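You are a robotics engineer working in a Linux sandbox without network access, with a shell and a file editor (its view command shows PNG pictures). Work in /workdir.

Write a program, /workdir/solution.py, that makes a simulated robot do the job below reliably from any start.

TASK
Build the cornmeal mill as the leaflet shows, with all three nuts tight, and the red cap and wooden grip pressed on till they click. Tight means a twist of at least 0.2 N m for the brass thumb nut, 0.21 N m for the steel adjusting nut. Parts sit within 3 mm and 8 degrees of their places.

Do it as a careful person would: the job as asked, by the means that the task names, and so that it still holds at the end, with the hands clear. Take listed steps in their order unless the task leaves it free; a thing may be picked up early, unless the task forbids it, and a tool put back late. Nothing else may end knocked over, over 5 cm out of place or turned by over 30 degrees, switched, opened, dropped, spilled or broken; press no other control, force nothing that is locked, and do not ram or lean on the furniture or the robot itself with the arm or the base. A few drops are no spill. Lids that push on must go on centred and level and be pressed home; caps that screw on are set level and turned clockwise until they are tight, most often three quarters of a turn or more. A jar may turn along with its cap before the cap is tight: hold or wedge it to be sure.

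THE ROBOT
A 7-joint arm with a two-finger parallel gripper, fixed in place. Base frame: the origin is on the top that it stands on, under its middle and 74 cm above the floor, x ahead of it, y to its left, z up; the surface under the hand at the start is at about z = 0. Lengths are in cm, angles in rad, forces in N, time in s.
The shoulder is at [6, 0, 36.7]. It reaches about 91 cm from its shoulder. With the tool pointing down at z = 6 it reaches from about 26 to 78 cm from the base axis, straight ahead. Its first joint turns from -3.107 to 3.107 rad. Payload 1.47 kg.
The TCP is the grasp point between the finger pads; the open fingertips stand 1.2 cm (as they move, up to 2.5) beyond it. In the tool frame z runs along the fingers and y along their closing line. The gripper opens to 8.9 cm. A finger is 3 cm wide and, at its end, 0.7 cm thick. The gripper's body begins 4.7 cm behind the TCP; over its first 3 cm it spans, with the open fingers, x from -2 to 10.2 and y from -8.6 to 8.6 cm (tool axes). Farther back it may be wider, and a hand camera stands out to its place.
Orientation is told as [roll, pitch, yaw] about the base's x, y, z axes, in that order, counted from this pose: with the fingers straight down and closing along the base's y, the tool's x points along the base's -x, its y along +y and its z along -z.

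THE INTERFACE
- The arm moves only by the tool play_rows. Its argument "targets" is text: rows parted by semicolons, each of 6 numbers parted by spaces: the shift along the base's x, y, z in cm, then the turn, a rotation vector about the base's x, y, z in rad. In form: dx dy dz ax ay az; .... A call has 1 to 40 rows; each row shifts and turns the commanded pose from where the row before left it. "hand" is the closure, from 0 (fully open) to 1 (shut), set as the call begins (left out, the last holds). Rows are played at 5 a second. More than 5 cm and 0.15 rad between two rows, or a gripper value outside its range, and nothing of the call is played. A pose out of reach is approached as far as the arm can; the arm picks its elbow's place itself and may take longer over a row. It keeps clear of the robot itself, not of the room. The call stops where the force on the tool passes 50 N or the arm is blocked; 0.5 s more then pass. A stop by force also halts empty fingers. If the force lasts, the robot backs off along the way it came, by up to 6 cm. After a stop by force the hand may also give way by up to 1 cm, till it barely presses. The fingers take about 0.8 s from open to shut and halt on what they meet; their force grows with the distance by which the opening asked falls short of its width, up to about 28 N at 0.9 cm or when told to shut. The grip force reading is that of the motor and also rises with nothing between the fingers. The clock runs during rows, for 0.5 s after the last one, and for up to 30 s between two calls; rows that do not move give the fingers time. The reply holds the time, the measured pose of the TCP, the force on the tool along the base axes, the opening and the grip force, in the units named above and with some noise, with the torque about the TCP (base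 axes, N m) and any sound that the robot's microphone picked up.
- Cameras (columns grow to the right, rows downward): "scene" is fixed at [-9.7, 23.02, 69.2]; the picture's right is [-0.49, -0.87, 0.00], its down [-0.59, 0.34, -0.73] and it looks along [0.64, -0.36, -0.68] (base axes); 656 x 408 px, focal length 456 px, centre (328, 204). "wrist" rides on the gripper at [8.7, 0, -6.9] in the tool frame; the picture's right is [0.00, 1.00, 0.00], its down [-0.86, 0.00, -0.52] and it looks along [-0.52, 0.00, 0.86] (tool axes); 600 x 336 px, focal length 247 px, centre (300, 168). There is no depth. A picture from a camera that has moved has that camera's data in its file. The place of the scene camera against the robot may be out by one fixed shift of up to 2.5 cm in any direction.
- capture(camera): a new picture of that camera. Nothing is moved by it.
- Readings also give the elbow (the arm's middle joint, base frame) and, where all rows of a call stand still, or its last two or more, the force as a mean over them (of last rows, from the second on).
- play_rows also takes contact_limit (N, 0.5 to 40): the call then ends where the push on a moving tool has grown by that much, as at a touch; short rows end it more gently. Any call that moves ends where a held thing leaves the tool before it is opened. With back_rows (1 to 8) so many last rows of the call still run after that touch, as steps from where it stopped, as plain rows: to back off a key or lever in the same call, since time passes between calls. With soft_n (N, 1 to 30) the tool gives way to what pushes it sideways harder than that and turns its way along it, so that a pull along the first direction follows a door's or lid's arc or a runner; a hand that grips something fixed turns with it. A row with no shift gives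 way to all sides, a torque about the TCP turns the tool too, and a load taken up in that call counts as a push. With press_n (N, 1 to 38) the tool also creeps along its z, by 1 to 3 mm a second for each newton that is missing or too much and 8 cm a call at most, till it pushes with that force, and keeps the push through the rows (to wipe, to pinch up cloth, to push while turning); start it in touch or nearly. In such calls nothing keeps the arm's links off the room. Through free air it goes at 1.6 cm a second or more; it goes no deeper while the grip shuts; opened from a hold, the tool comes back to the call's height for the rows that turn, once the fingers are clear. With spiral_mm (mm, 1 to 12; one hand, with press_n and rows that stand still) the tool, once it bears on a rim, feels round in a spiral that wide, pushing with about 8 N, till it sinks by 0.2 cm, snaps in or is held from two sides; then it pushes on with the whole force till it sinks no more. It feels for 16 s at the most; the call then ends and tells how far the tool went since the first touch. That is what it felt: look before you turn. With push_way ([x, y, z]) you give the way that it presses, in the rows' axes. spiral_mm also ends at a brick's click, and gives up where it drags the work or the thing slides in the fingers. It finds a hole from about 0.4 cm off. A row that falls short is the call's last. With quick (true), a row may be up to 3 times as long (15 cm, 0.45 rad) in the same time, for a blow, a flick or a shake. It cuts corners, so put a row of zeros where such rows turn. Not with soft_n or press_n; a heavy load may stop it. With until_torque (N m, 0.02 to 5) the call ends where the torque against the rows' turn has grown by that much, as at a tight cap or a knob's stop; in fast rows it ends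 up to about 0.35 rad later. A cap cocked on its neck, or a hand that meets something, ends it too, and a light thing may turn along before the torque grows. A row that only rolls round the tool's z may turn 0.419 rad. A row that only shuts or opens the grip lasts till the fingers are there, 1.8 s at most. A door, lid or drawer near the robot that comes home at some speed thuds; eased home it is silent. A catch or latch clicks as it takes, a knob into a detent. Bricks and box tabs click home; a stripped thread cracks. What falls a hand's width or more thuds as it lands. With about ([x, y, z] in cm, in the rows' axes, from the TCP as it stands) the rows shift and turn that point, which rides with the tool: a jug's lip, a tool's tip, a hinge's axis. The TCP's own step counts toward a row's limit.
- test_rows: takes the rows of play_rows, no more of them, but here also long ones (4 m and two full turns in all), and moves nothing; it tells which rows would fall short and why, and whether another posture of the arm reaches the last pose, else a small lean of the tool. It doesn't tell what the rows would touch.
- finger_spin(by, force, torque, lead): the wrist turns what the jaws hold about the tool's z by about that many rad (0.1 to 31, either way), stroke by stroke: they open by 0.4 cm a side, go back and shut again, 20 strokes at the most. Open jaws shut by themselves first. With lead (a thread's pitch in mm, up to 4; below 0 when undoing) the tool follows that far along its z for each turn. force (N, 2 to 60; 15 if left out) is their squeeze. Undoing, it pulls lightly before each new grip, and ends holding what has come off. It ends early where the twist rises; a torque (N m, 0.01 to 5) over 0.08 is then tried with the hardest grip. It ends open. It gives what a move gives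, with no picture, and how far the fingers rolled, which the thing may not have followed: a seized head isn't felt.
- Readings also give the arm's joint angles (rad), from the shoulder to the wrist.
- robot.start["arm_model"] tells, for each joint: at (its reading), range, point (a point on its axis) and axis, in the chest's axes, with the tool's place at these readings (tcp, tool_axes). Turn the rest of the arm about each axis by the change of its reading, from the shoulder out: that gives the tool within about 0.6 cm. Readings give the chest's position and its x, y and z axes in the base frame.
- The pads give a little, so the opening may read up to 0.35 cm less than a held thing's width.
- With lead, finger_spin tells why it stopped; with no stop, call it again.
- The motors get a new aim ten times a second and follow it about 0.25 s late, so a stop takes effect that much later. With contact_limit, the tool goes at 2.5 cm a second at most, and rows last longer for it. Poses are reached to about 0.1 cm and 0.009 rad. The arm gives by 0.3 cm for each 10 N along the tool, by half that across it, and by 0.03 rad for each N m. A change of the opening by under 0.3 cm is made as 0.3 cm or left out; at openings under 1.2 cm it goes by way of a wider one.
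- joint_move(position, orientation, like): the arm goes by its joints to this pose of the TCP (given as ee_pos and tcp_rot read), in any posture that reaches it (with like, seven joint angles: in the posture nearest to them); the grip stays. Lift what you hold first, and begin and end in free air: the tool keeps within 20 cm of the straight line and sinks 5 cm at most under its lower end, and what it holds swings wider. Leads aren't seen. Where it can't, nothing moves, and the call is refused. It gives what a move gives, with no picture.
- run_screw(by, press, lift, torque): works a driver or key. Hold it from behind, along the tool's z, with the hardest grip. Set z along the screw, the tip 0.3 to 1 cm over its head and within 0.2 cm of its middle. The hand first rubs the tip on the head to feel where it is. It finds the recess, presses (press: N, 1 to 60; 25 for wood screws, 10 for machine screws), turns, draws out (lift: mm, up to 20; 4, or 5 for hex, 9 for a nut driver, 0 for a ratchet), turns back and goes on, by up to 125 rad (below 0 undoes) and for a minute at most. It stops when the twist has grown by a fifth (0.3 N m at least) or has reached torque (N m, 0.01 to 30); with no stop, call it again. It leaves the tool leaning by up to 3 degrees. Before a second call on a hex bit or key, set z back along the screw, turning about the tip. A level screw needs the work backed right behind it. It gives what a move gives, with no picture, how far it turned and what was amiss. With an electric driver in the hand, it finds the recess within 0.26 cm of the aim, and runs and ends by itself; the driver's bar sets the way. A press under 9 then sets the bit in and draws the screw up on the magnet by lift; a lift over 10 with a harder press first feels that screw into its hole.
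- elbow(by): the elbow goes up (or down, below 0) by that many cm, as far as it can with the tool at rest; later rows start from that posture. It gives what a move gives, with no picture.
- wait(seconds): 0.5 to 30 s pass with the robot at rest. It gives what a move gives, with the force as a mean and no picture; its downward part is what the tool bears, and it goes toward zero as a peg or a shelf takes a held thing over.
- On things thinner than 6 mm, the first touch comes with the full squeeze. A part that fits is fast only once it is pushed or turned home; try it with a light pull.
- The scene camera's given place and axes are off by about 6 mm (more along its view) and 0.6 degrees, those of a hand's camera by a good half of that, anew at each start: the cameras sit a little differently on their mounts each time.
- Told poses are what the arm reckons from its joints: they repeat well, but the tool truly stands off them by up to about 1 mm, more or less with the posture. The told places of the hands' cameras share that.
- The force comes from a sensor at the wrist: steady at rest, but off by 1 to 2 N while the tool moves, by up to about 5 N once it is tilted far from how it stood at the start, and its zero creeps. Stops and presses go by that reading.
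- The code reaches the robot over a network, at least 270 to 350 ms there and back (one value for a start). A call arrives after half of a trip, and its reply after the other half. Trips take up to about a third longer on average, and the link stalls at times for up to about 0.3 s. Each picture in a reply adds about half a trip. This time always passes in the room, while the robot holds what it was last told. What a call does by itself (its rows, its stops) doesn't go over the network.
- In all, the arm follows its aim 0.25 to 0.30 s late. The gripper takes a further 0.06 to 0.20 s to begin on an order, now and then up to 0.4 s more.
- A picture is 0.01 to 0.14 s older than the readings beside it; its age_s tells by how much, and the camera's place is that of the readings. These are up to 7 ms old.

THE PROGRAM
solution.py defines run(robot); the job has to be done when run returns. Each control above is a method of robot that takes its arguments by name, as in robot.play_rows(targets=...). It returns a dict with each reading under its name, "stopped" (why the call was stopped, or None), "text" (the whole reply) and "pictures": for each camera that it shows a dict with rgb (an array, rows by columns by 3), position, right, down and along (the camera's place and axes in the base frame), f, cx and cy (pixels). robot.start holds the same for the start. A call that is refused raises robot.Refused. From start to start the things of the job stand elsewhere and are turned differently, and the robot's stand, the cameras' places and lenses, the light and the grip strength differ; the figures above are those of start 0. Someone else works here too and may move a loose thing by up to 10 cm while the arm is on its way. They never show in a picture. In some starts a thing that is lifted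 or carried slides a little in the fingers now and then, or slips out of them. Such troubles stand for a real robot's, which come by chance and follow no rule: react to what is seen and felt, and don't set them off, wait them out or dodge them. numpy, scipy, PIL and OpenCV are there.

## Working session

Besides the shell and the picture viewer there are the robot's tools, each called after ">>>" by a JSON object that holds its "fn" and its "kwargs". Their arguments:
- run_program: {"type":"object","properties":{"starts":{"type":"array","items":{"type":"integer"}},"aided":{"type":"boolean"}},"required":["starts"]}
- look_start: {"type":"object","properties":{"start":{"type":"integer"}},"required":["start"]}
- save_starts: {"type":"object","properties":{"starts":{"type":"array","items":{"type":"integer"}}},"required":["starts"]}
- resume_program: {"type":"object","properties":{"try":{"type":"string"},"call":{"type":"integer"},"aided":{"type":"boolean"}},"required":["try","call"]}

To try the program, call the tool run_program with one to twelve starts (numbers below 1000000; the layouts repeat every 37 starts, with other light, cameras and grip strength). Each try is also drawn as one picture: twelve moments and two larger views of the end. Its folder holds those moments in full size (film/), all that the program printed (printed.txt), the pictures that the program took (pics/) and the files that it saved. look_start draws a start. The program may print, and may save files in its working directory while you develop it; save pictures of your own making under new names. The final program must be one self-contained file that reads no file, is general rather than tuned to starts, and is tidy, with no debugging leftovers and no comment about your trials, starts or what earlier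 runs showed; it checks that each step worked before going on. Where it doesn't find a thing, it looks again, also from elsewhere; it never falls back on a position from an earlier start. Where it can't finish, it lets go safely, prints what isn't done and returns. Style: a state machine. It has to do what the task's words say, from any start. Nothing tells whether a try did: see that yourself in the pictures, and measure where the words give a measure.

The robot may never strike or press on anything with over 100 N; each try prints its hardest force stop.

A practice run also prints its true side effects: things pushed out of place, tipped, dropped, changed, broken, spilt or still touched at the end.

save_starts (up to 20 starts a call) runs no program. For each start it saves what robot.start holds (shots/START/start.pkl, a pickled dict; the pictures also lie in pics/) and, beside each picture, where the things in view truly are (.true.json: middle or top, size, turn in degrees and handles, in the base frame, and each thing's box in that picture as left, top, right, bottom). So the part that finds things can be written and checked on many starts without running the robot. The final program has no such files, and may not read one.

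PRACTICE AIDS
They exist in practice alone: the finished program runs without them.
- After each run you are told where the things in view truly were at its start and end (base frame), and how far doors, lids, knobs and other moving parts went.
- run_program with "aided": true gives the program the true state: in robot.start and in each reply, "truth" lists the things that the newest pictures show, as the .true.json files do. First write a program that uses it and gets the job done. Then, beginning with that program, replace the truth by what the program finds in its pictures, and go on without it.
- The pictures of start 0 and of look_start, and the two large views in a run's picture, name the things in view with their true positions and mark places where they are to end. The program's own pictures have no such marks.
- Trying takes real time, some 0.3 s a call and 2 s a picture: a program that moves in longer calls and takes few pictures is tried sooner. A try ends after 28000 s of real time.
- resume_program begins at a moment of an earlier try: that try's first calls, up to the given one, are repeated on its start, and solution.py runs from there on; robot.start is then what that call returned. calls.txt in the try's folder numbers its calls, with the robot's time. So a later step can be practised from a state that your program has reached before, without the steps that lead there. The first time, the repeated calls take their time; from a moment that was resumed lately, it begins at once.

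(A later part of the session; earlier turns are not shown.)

```bash
cd /workdir && cat src/d_vision.py && cat z9.py z10.py z11.py z8.py vt.py
```

```text
# ---------------------------------------------------------------- seeing

# colour name: (hue from, hue to in degrees, least saturation, most saturation, most brightness)
COLOURS = {
    "dark": (0, 360, 0.0, 0.42, 0.62), "grey": (0, 360, 0.0, 0.24, 1.0), "pale": (0, 360, 0.0, 0.36, 1.0),
    "lemon": (40, 80, 0.14, 0.62, 1.0), "wood": (12, 50, 0.2, 0.75, 1.0), "brass": (33, 64, 0.3, 1.0, 1.0),
    "bronze": (8, 50, 0.4, 1.0, 1.0), "green": (85, 185, 0.15, 1.0, 1.0), "red": (335, 375, 0.35, 1.0, 1.0),
}


def sample(image, uv, method=cv2.INTER_LINEAR):
    """The image's values at pixel places of any shape (..., 2)."""
    flat = (uv.reshape(-1, 2) - 0.5).astype(np.float32)
    padded = np.concatenate([flat, np.zeros((-len(flat) % 512, 2), np.float32)]).reshape(-1, 512, 2)
    values = cv2.remap(image, padded, None, method, borderMode=cv2.BORDER_REPLICATE)
    return values.reshape(-1, *image.shape[2:])[:len(flat)].reshape(*uv.shape[:-1], *image.shape[2:])


class View:
    """A wrist picture with the place that it was taken from."""

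    def __init__(self, picture, opening, correction):
        axes = Rotation.from_matrix(np.array([picture[key] for key in ("right", "down", "along")], float).T)
        self.told = pose(picture["position"], axes.as_matrix())
        self.tool = self.told @ inv(CAMERA_MOUNT)
        self.focal, self.centre = picture["f"], np.array([picture["cx"], picture["cy"]])
        self.lens = np.array([[self.focal, 0, picture["cx"]], [0, self.focal, picture["cy"]], [0, 0, 1.0]])
        self.correct(correction)
        self.image = cv2.GaussianBlur(np.asarray(picture["rgb"], np.float32), (0, 0), 0.6)
        self.size = np.array(self.image.shape[1::-1])
        self.opening = round(opening, 1)
        self.exact_opening = opening
        self.screens = [(pads(self.opening), self.tool), (hand(self.opening), self.tool)]
        self.cache = {}

    def correct(self, correction):
        """Takes the camera to stand off its told place by `correction`."""
        self.camera = self.told @ correction
        self.back = inv(self.camera)

    def pixels(self, in_camera):
        return in_camera[..., :2] / np.maximum(in_camera[..., 2:], 0.5) * self.focal + self.centre

    def project(self, points, shift=(0, 0, 0)):
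        """The pixels of points (n x 3) that are shifted by `shift`; those behind the camera come out mirrored."""
        matrix = self.lens @ self.back[:3]
        matrix[:, 3] += matrix[:, :3] @ shift
        return cv2.perspectiveTransform(points[None], matrix)[0]

    def shows(self, points, screens=()):
        """Which of the points are in the picture and not hidden."""
        shown = self.inside(self.project(points)) & (apply(self.back, points)[:, 2] > 2)
        shown[shown] = ~self.screened(points[shown], screens)
        return shown

    def inside(self, uv, margin=3):
        return np.all((uv > margin) & (uv < self.size - margin), axis=-1)

    def scale(self, point):
        """Pixels to the centimetre at a point."""
        return self.focal / max(1.0, apply(self.back, point)[2])

    def screened(self, points, things=()):
        """Which points the hand or one of the things hides."""
        result = np.zeros(len(points), bool)
        if not len(points):
            return result
        for grow, screens in ((0.12, self.screens), (0.0, [(thing.kind.shape, thing.frame) for thing in things])):
            for shape, frame in screens:
                back = inv(frame)
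                result |= shape.hides(apply(back, points), apply(back, self.camera[:3, 3]), grow - 0.03)
        return result

    def colour(self, name):
        """Per pixel: 1 for the colour, 0 for another, and 0.5 on the hand or in a glare."""
        if name not in self.cache:
            hue, saturation, value = cv2.split(cv2.cvtColor(self.image / 255, cv2.COLOR_RGB2HSV))
            first, last, least, most, brightest = COLOURS[name]
            least = np.where(value > 0.97, 0.3 * least, least)
            mask = (((hue - first) % 360 <= last - first) & (saturation >= least) & (saturation <= most)
                    & (value <= brightest)).astype(np.float32)
            mask[self.hand_mask() | (value > 0.97) & (saturation < least)] = 0.5
            mask[[0, -1]] = mask[:, [0, -1]] = 0.5
            self.cache[name] = mask
        return self.cache[name]

    def hand_mask(self):
        if "hand" not in self.cache:
            mask = np.zeros(self.image.shape[:2], np.uint8)
            for shape, frame in self.screens:
                for solid in shape.solids:
                    points = apply(self.back @ frame, solid.skin(1.0))
                    if np.sum(points[:, 2] > 2) > 2:
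                        outline = cv2.convexHull(self.pixels(points[points[:, 2] > 2]).astype(np.int32))
                        cv2.fillConvexPoly(mask, outline, 1)
            self.cache["hand"] = cv2.dilate(mask, np.ones((7, 7), np.uint8)) > 0
        return self.cache["hand"]

    def directions(self, blur):
        """Per pixel: the doubled angle of the edge direction as a vector, of length near 1 on a clear edge."""
        if blur not in self.cache:
            du, dv = (cv2.Sobel(self.image, cv2.CV_32F, *order, scale=1 / 8) for order in ((1, 0), (0, 1)))
            uu, vv, uv = (cv2.GaussianBlur(np.sum(a * b, 2), (0, 0), blur) for a, b in ((du, du), (dv, dv), (du, dv)))
            floor = (1.5 + 0.022 * cv2.GaussianBlur(self.image.mean(2), (0, 0), 2)) ** 2
            field = np.dstack([vv - uu, -2 * uv]) / (uu + vv + floor)[..., None]
            field[self.hand_mask()] = 0
            field[[0, -1]] = field[:, [0, -1]] = 0
            self.cache[blur] = field
        return self.cache[blur]

    def edge_support(self, uv, along, blur):
        """How well the picture's edges agree with edges through `uv` in the directions `along`: -1 to 1."""
        field = sample(self.directions(blur), uv)
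        du, dv = along[..., 0], along[..., 1]
        return (field[..., 0] * (du * du - dv * dv) + field[..., 1] * 2 * du * dv) / (du * du + dv * dv + 1e-12)

    def nearest_edges(self, uv, normals, radius):
        """For each place: how far along its normal the best edge lies, and how clear it is (0 to 1)."""
        steps = np.arange(-radius - 1, radius + 1.01, 0.5)
        across = np.c_[-normals[:, 1], normals[:, 0]]
        places = uv[:, None] + steps[None, :, None] * normals[:, None]
        profile = sum(sample(self.image, places + k * across[:, None], cv2.INTER_CUBIC) for k in (-1, 0, 1)) / 3
        slope = np.linalg.norm(profile[:, 2:] - profile[:, :-2], axis=2)
        steps, inner = steps[2:-2], slope[:, 1:-1]
        merit = np.where((inner >= slope[:, :-2]) & (inner >= slope[:, 2:]),
                         inner * np.exp(-(steps / radius) ** 2), 0)
        rows, best = np.arange(len(uv)), merit.argmax(1)
        before, peak, after = slope[rows, best], slope[rows, best + 1], slope[rows, best + 2]
        bend = np.minimum(before - 2 * peak + after, -1e-6)
        offset = steps[best] + np.clip(0.25 * (before - after) / bend, -0.3, 0.3)
        clear = np.clip(peak / (6 + 0.1 * profile.mean((1, 2))), 0, 1)
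        return offset, np.where(merit.max(1) > 0, clear, 0)


class Sighting:
    """A shape looked for in a view. `place` gives its pose in the camera's frame from the unknowns of a fit."""

    def __init__(self, view, shape, place, screens=(), bare=False):
        self.view, self.shape, self.place, self.screens, self.bare = view, shape, place, screens, bare

    def select(self, unknowns):
        """Chooses the edge points that show, and returns their pixels and directions."""
        view, in_camera = self.view, self.place(unknowns)
        step = max(self.shape.step, 1.5 * apply(in_camera, self.shape.middle)[2] / view.focal)
        points, tangents = self.shape.edges(inv(in_camera)[:3, 3], step)
        uv = view.pixels(apply(in_camera, points))
        along = view.pixels(apply(in_camera, points + 0.01 * tangents)) - uv
        shown = view.inside(uv) & (apply(in_camera, points)[:, 2] > 2)
        if not self.bare:
            shown[shown] = ~view.screened(apply(view.camera @ in_camera, points[shown]), self.screens)
        self.points, self.share = points[shown], float(shown.mean())
        return uv[shown], along[shown] / (np.linalg.norm(along[shown], axis=1)[:, None] + 1e-12)


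def fit(sightings, spread, radii, start=None):
    """Finds the unknowns (about zero, within `spread`) that lay the shapes' edges on the pictures' edges.
    Each round looks for the edges within the next of the `radii` (pixels)."""
    spread = np.asarray(spread, float)
    unknowns = np.zeros(len(spread)) if start is None else np.array(start, float)
    for radius in radii:
        errors, slopes, weights = [], [], []
        for sighting in sightings:
            uv, along = sighting.select(unknowns)
            if len(uv) < 6:
                continue
            normals = np.c_[along[:, 1], -along[:, 0]]
            offset, clear = sighting.view.nearest_edges(uv, normals, radius)
            moved = [sighting.view.pixels(apply(sighting.place(unknowns + 1e-4 * nudge), sighting.points))
                     for nudge in np.eye(len(spread))]
            slopes.append(np.stack([np.sum((m - uv) * normals, 1) for m in moved], 1) * 1e4)
            errors.append(-offset)
            weights.append(clear ** 2)
        if not errors:
            break
        errors, slopes, weights = np.concatenate(errors), np.vstack(slopes), np.concatenate(weights)
        prior, change = 2.0 / spread ** 2, np.zeros(len(spread))
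        for _ in range(8):
            robust = weights / (1 + ((errors + slopes @ change) / max(0.5, radius / 4)) ** 2)
            change = -np.linalg.solve(slopes.T @ (slopes * robust[:, None]) + np.diag(prior),
                                      slopes.T @ (robust * errors) + prior * unknowns)
        unknowns += change
    return unknowns


def agreement(sightings, unknowns):
    """How well the fitted edges are borne out (up to 1), and the largest share of a shape's edges that shows."""
    support = [np.zeros(4)]
    for sighting in sightings:
        uv, along = sighting.select(unknowns)
        if len(uv):
            support.append(sighting.view.edge_support(uv, along, 0.6))
    return float(np.concatenate(support).mean()), max(sighting.share for sighting in sightings)


def locate(kind, guess, views, screens=(), shift=0.5, turn=0.1, rise=1e-4, lean=1e-5, radii=(5, 3, 2, 1.5)):
    """Fits a thing's pose near a guess. Returns the pose, the agreement and the share of it that shows."""
    sightings = [Sighting(view, kind.shape, lambda u, back=view.back: back @ nudged(guess, u), screens)
                 for view in views]
    unknowns = fit(sightings, (shift, shift, rise, lean, lean, turn if kind.period or is_lying(guess) else 1e-5), radii)
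    return (nudged(guess, unknowns), *agreement(sightings, unknowns))


def colour_share(kind, frame, views, screens=()):
    """The share of a thing's visible probes that has its colour."""
    probes, hits = apply(frame, kind.probes + [0, 0, 0.05]), [np.full(1, 0.5)]
    for view in views:
        uv = view.project(probes)[view.shows(probes, screens)]
        if len(uv):
            hits.append(sample(view.colour(kind.colour), uv))
    return float(np.concatenate(hits).mean())


def judge(kind, guess, views, screens):
    """How sure a fit near the guess is, and its pose. What lies may be propped up at one end. A lying dowel is told
    from a rod or a rim in that its edges do not go on beyond its ends."""
    widest = min(9.0, max(4.0, 2 * kind.grid * views[0].scale(guess[:3, 3])))
    radii = np.geomspace(widest, 1.5, 4 + (widest > 5)).round(1)
    frame, agreed, share = locate(kind, guess, views, screens, shift=2 * kind.grid, turn=0.2, radii=radii)
    if is_lying(guess) and len(views) > 1:
        propped = locate(kind, frame, views, screens, rise=0.3, lean=0.15)
        if propped[1] > agreed + 0.1 and apply(propped[0] - frame, kind.shape.middle)[2] > 0:
            frame, agreed, share = propped
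    if is_lying(guess) and kind in (DOWEL, GLINT):
        axis = apply(frame, np.outer((0.5, 1, 1.5), kind.shape.middle))
        alike = max(view.shows(axis, screens).mean() for view in views)
        beyond = [locate(kind, frame @ upright(z=z), views, screens, radii=())[1] for z in (-3.3, 3.3)]
        agreed -= max(0.0, np.mean(beyond) - 0.05)
    else:
        alike = colour_share(kind, frame, views, screens)
    return agreed * min(1.0, 0.3 + share) * (0.35 + 0.65 * alike), frame


def merits(kind, view, places, yaws):
    """How much the view suggests the kind standing at each of the places (n x 3), for each of the yaws."""
    result = np.zeros((len(yaws), len(places)), np.float32)
    middles = apply(view.back, places + kind.shape.middle * UP)
    seen = np.flatnonzero(view.inside(view.pixels(middles), -30) & (middles[:, 2] > 5))
    places, blur = places.astype(np.float32), 1.0 if kind.grid < 0.35 else 2.0 if kind.grid < 0.9 else 3.5
    result[:, seen] = -0.25
    for row, yaw in zip(result, yaws):
        axes, index, spots = rot((0, 0, yaw)), seen, places[seen]
        misses, support = np.zeros((2, len(seen)), np.float32)
        for count, probe in enumerate(kind.probes @ axes.T, 1):
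            if len(index):
                misses += 1 - sample(view.colour(kind.colour), view.project(spots, probe), cv2.INTER_NEAREST)
            if len(index) and count > 0.5 * len(kind.probes):
                keep = np.flatnonzero(misses <= 0.5 * len(kind.probes))
                index, spots, misses, support = index[keep], spots[keep], misses[keep], support[keep]
        for count, (point, tangent) in enumerate(zip(*(part @ axes.T for part in kind.outline)), 1):
            if len(index):
                uv = view.project(spots, point)
                support += view.edge_support(uv, view.project(spots, point + 0.1 * tangent) - uv, blur)
            if len(index) and count % 8 == 0:
                keep = np.flatnonzero(support > 0.1 * count)
                index, spots, misses, support = index[keep], spots[keep], misses[keep], support[keep]
        row[index] = support / len(kind.outline[0]) - 0.3 * misses / len(kind.probes)
    return result


def proposals(kind, views, places, count):
    """The poses among the places at which the views together suggest the kind most, best first."""
    reach = np.linalg.norm(kind.outline[0][:, :2], axis=1).max()
    turns = 1 if kind.period < 1.1 else int(kind.period * reach / (1.6 * kind.grid)) + 1
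    yaws = np.arange(turns) * kind.period / turns
    most, total, votes = np.zeros((3, turns, len(places)), np.float32)
    for view in views:
        merit = merits(kind, view, places, yaws)
        most, total, votes = np.maximum(most, merit), total + merit, votes + (merit != 0)
    merit = (most + total / (1 + votes)).ravel()
    hopeful, best = np.flatnonzero(merit > 0.15), []
    for k in hopeful[np.argsort(-merit[hopeful])[:60 * count]]:
        yaw, place = yaws[k // len(places)], places[k % len(places)]
        if len(best) < count and all(norm(place - frame[:3, 3]) > 3 * kind.grid + 0.3
                                     or abs(wrap(yaw - yaw_of(frame), kind.period or 1)) > 0.4 for frame in best):
            best.append(upright(*place, yaw))
    return [frame @ kind.rest for frame in best]


def best_views(kind, frame, views, screens, count):
    """The views that show most of a thing."""
    points = apply(frame, kind.outline[0][:12])
    ranked = sorted(((view.shows(points, screens).sum() * view.scale(frame[:3, 3]), view) for view in views),
                    key=lambda entry: -entry[0])
    return [view for value, view in ranked[:count] if value > 0]


def calibrate(base, views):
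    """Fits the base's pose and the camera's true place on the hand to views from all sides."""
    def correction(u):
        return pose(u[6:9], rot(u[9:12]))

    sightings = [Sighting(view, BASE.shape, lambda u, told=view.told: inv(told @ correction(u)) @ nudged(base, u))
                 for view in views]
    spread = (1, 1, 0.03, 3e-4, 3e-4, 0.05, 0.4, 0.4, 0.6, 0.01, 0.01, 0.01)
    unknowns = fit(sightings, spread, (7, 5, 3, 2))
    sightings += [Sighting(view, finger_edges(view.exact_opening), lambda u: inv(CAMERA_MOUNT @ correction(u)),
                           bare=True) for view in views]
    unknowns = fit(sightings, spread, (3, 2, 1.5, 1.5), unknowns)
    return nudged(base, unknowns), correction(unknowns), agreement(sightings[:len(views)], unknowns)[0]


def measure_hold(thing, grasp, before, after, screens):
    """A thing's pose in the tool's frame, from a view before the fingers closed on it and one after, with the
    agreement of the latter. In closing they draw it into their middle, and turn flat sides parallel to them."""
    def held(u):
        frame, middle = inv(after.tool) @ nudged(thing.frame, u), grasp.frame[:3, 3]
        place = apply(frame, middle) * (1, 0, 1)
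        if thing.kind in (BOX, CRANK) or is_lying(thing.frame):
            return pose(place) @ inv(grasp.frame)
        return shifted(frame, place - apply(frame, middle))

    sightings = [Sighting(before, thing.kind.shape, lambda u: before.back @ nudged(thing.frame, u), screens),
                 Sighting(after, thing.kind.shape, lambda u: after.back @ after.tool @ held(u), screens)]
    shift = 0.03 if thing.kind is DOWEL else 0.15
    unknowns = fit(sightings, (shift, shift, 0.01, 1e-5, 1e-5, 0.05 if thing.kind.period else 1e-5), (3, 2, 1.5))
    return held(unknowns), agreement(sightings[1:], unknowns)[0]


def track_hold(kind, grasp, held, view):
    """The held thing's pose in the tool's frame, and how well the view agrees with it. The pose is changed only where
    the view clearly shows that the thing has slid or turned between the pads."""
    pivot, mount = pose(apply(held, grasp.spot + 0.4 * UP)), view.back @ view.tool
    down, across = -view.tool[2, :3] * (1, 0, 1), np.array([0, 1.0, 0])
    ahead, play = np.cross(down, across), 0.04 if kind.period else 1e-5

    def slipped(slide, aside, pitch, roll, yaw):
        change = np.r_[slide * down + aside * ahead, pitch * across + roll * ahead + yaw * down]
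        return nudged(pivot, change) @ inv(pivot) @ held

    def tried(start, spread, radii):
        sightings = [Sighting(view, kind.shape, lambda u: mount @ slipped(*(u + start)))]
        unknowns = fit(sightings, spread, radii)
        slip = unknowns + start
        doubt = 0.04 * abs(slip[0]) + 0.1 * abs(slip[1]) + 0.3 * norm(slip[2:])
        return agreement(sightings, unknowns)[0] - doubt, slipped(*slip)

    steady = tried(np.zeros(5), (0.03, 0.03, 0.003, 0.003, play / 15), (1.5, 1.5))[0]
    starts = [(slide, 0, 0, 0, 0) for slide in (0, 0.3, 0.6, 0.9, 1.2)]
    starts += [(0, 0, pitch, 0, 0) for pitch in (-0.25, -0.12, 0.12, 0.25) if kind is not DOWEL]
    starts += [(0, 0, 0, roll, 0) for roll in (-0.08, 0.08) if kind in (GRIP, CAP, CRANK)]
    starts += [(slide, 0, 0, 0, yaw) for slide in (0, 0.6) for yaw in (-0.08, 0.08) if kind.period]
    fits = [tried(start, (0.2, 0.05, 0.02, 0.02, play), (5, 3, 2, 1.5)) for start in starts]
    agreed, best = max(fits, key=lambda found: found[0])
    print('track', round(steady, 2), round(agreed, 2), change_to(held, best), 'SLID' if agreed > steady + 0.1 else '')  #D
    return (best, agreed) if agreed > steady + 0.1 else (held, steady)


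from w1 import *
def cases(runs,kinds,states=('seek','approach')):
    """groups of views that show one fallen (tilted) or upright dropped thing"""
    out={}
    for r in runs:
        for v,t in tagged(r):
            if t['state'] not in states: continue
            for x in t['truth']:
                k=NAMES.get(x['name'])
                if k in kinds and STEPS[t['done']].kind is k and x['foot_top_z'][0]<3:
                    c=np.array(x['centre'])
                    if v.shows(c[None])[0] and v.scale(c)>7: out.setdefault((r,k.name,x['tilt'],tuple(x['centre'])),[]).append((v,t))
    return out
if __name__=='__main__':
    C=cases([f'056_start{s}' for s in (0,1,2,4,5,6)],(THUMB_NUT,CAP,HOPPER)); ims=[]
    for key,vs in C.items():
        if key[2]>30 and len(vs)>1:
            vs=sorted(vs,key=lambda e:-e[0].scale(np.array(key[3]))); k=KINDS[key[1]]; print(key,len(vs))
            if len(ims)<54 and (k is not THUMB_NUT or len(ims)<16 or key[2]<100):
                for v,t in (vs[0],vs[min(2,len(vs)-1)]): ims.append(crop(v,k,upright(*key[3])@upright(z=-k.height/2),180,False,1.5))
    grid(ims,10,'v.png')
from z9 import *
from z8 import pic
C=cases([f'056_start{s}' for s in (0,1,2,4,5,6)],(THUMB_NUT,CAP,HOPPER))
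only=sys.argv[1:] 
def world(t,c):
    W=World()
    for n,F,f in t['things']:
        if KINDS[n] in (BASE,LEAFLET,*TRAYS) or norm(apply(F,KINDS[n].shape.middle)-c)>2 and KINDS[n] is not k: W.things.append(Thing(KINDS[n],F))
    return W
ims=[]
def test(name,k,c,V,W):
    DEBUG.clear(); t0=time.time(); rated=[]
    for look in [k]+FALLEN[k]:
        r=[W.rate(k,g,V) for g in proposals(look,V,W.places(look.grid,c,3,True),4)]
        rated.append(max(r,key=lambda e:e[0],default=(0,np.eye(4))))
    s,F=max(rated,key=lambda e:e[0])
    print(name,'px',[round(v.scale(c)) for v in V],[round(e[0],2) for e in rated],'lean',round(math.degrees(lean_of(F))),'err',(apply(F,k.shape.middle)-c).round(2),round(time.time()-t0,1))
    ims.extend(crop(v,k,F,180,True,1.5) for v in V[:2])
for key,vs in C.items():
    k=KINDS[key[1]]; c=np.array(key[3])
    if len(vs)<2 or only and key[1].split()[-1] not in only or key[2]<30 and len(vs)<3: continue
    vs=sorted(vs,key=lambda e:-e[0].scale(c)); V=[]
    for v,t in vs:
        if len(V)<3 and v.scale(c)<17 and all(norm(v.camera[:3,3]-u.camera[:3,3])>6 for u in V): V.append(v)
    if len(V)>1: test((key[0][4:],key[1],key[2]),k,c,V,world(vs[0][1],c))
if not only or 'nut' in only:
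    S,W,K,P=loads('054_start25/st_479'); k=THUMB_NUT; W.things=[t for t in W.things if not(t.kind is THUMB_NUT and not t.fitted)]
    test('25',k,np.array([55,5.2,1.25]),[pic('053_start25',n,S['cor']) for n in (580,583,587)],W)
grid(ims[:60],10,'v.png')
from z9 import *
from z8 import pic
import os
if os.path.exists('v/cases.pkl'): CS=pickle.load(open('v/cases.pkl','rb'))
else:
    C=cases([f'056_start{s}' for s in (0,1,2,4,5,6)],(THUMB_NUT,CAP)); CS=[]
    for key,vs in C.items():
        c=np.array(key[3]); vs=sorted(vs,key=lambda e:-e[0].scale(c)); V=[]
        for v,t in vs:
            if len(V)<3 and v.scale(c)<17 and all(norm(v.camera[:3,3]-u.camera[:3,3])>6 for u in V): V.append(v)
        if len(V)>1 and (key[2]>30 and key[2]<170 or key[1]=='red cap' or len(CS)<6): CS.append((key,c,V))
    S,W,K,P=loads('054_start25/st_479')
    CS.append((('053_25','thumb nut',90),np.array([55,5.2,1.25]),[pic('053_start25',n,S['cor']) for n in (580,583,587)]))
    for _,_,V in CS:
        for v in V: v.screens=[]; v.cache={}
    pickle.dump(CS,open('v/cases.pkl','wb'))
for _,_,V in CS:
    for v in V: v.screens=[(pads(v.opening),v.tool),(hand(v.opening),v.tool)]
CAP2=Kind('c',Shape([Round(0.86,0,1.15,rims=(True,False)),Round(0.84,1.15,1.5,top=0.78,rims=(False,True)),Round(0.74,1.5,1.7,top=0.25,rims=(False,False)),Hole(0.42,0)],0.12),'red',around(.45,1.5))
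CAP3=Kind('c',Shape([Round(0.85,0,1.45),Round(0.8,1.45,1.7,top=0.25,rims=(False,False)),Hole(0.42,0)],0.12),'red',around(.45,1.5))
ims=[]
for key,c,V in CS:
    k=KINDS[key[1]]; out=[]; z=.4 if c[2]>(1.5 if k is THUMB_NUT and key[2]==90 else 1.0) else 0
    if k is CAP and key[2]>150 and key[0].endswith('2'): z=0
    for kk in ((THUMB_NUT,KNURLED) if k is THUMB_NUT else (CAP,CAP2,CAP3)):
        row=[]; best=(0,None)
        for slope in (None,0,-PI/2)+((-1.24,) if k is CAP else ()):
            look=kk if slope is None else kk.fallen(slope)
            if slope==-1.24: look.period=2*PI
            r=sorted(((*judge(kk,upright(*c[:2],z,yaw)@look.rest,V,[]),yaw) for yaw in (np.arange(16)*PI/8 if look.period else [0])),key=lambda e:-e[0])
            row.append(round(r[0][0],2))
            if slope==0: row.append(round(max(e[0] for e in r if e[1][:3,2]@r[0][1][:3,2]<.8),2))
            if r[0][0]>best[0]: best=r[0]
        out.append(row)
        if 30<key[2]<170: ims+= [crop(v,kk,best[1],180,True,1.5) for v in V[:2]]
    print(key[:3],*out)
grid(ims,10,'v.png')
from w1 import *
import json
from PIL import Image
def pic(run,n,cor,opening=0.0):
    p=json.load(open(f'runs/{run}/pics/{n:03d}_wrist.json')); p['rgb']=np.array(Image.open(f'runs/{run}/pics/{n:03d}_wrist.png').convert('RGB'))
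    return View(p,opening,cor)
if __name__=='__main__':
    S,W,K,P=loads(sys.argv[1])
    W.things=[t for t in W.things if not(t.kind is THUMB_NUT and not t.fitted)]
    ns=[580,583,587,590,595,598,601,604]
    V=[pic('053_start25',n,S['cor']) for n in ns]
    for k in range(2,len(V)+1):
        DEBUG.clear(); t0=time.time(); f=W.search([THUMB_NUT],V[:k][-3:],fallen=True,least=QUITE_SURE); print(k,len(f),round(time.time()-t0,1),DEBUG[:5])
        for t in f: W.things.remove(t)
    best=[]
    for yaw in np.arange(0,2*PI,PI/8):
        g=upright(55.0,5.2,0,yaw)@FALLEN[THUMB_NUT].rest
        r=W.rate(THUMB_NUT,g,V[:3]); best.append(r); print(round(math.degrees(yaw)),round(r[0],2),r[1][:3,3],r[1][:3,2])
    F=max(best,key=lambda r:r[0])[1]
    print([ (round(locate(THUMB_NUT,F,[v],radii=())[1],2),round(colour_share(THUMB_NUT,F,[v]),2)) for v in V[:4]])
    grid([crop(v,THUMB_NUT,F,300,o,1.6) for o in (False,True) for v in V[:4]],4,'v.png')
import pickle,glob,time,sys
exec(''.join(open(f).read() for f in sorted(glob.glob('src/[a-g]_*.py'))))
from mont import mont
np.set_printoptions(suppress=True,precision=3,linewidth=150)
def load(s):
    sh,T=pickle.load(open(f'runs/009_start{s}/shots.pkl','rb'))
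    return [(t,View(p,o,np.eye(4))) for t,p,o in sh],T
def tframe(t):
    a=np.radians(t['yaw']); F=upright(t['centre'][0],t['centre'][1],t['foot_top_z'][0],a)
    off={'cornmeal mill base':(0,1.75),'meal scoop box':(0,1.15),'green crank':(-3.4,0)}.get(t['name'],(0,0))
    return F@upright(*off)
def draw(view,items,sc=1,box=None):
    im=view.image[:,:,::-1].clip(0,255).astype(np.uint8)
    x0,y0,x1,y1=box or (0,0,600,336)
    im=cv2.resize(im[y0:y1,x0:x1],None,fx=sc,fy=sc,interpolation=cv2.INTER_CUBIC)
    for shape,F in items:
        s=Sighting(view,shape,lambda u:inv(view.camera)@F,bare=not shape.solids); uv,_=s.select(0)
        for p in (uv-[x0,y0])*sc-.5: cv2.circle(im,tuple((p*16).astype(int)),13,(255,0,255),-1,cv2.LINE_AA,4)
    return im
def gridpts(g,z=0):
    x,y=np.meshgrid(np.arange(0,95,g),np.arange(-60,62,g)); P=np.c_[x.ravel(),y.ravel(),np.full(x.size,z)]
    return P[np.hypot(P[:,0]-6,P[:,1])<92]
NAMES={'cornmeal mill base':BASE,'meal scoop box':BOX,'steel dowel':DOWEL,'lower grinding burr':LOWER,'bronze bearing':BEARING,'upper grinding burr':UPPER,'green burr housing':HOUSING,'cream hopper':HOPPER,'green crank':CRANK,'black spacer':SPACER,'brass thumb nut':THUMB_NUT,'steel adjusting nut':STEEL_NUT,'red spindle cap':CAP,'wooden crank grip':GRIP,'mill leaflet':LEAFLET,'speckled enamel tray':GREY_TRAY,'pale yellow enamel tray':YELLOW_TRAY}
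def err(kind,F,T):
    c=[tframe(t) for t in T if NAMES.get(t['name']) is kind]
    if kind is LEAFLET: c=[f@upright(0,-9.65) for f in c]
    if kind is RACK:
        d=[tframe(t)[:3,3] for t in T if 'dowel' in t['name']]; c=[upright(*(d[0]+d[1])/2,math.atan2(*(d[1]-d[0])[1::-1]))]
    if not c: return 99,0
    G=min(c,key=lambda G:norm(G[:2,3]-F[:2,3]))
    return round(norm(G[:2,3]-F[:2,3]),2), round(math.degrees(wrap(yaw_of(F)-yaw_of(G),kind.period))) if kind.period else 0
KINDS={k.name:k for k in list(NAMES.values())+[RACK]}
def loadw(d):
    D=pickle.load(open(f'runs/{d}/survey.pkl','rb')); W=World(); W.things=[Thing(KINDS[n],F) for n,F in D['world']]
    return W,D
def loadv(D): return [View(p,o,D['cor']) for p,o in D['pics']]
def loads(path):
    S=pickle.load(open('runs/'+path+'.pkl','rb')); W=World()
    for n,F,f in S['things']: W.things.append(Thing(KINDS[n],F)); W.things[-1].fitted=f
    K=Kinematics.__new__(Kinematics); K.__dict__=S['kin']
    return S,W,K,Planner(Pilot(None,K,W))
```

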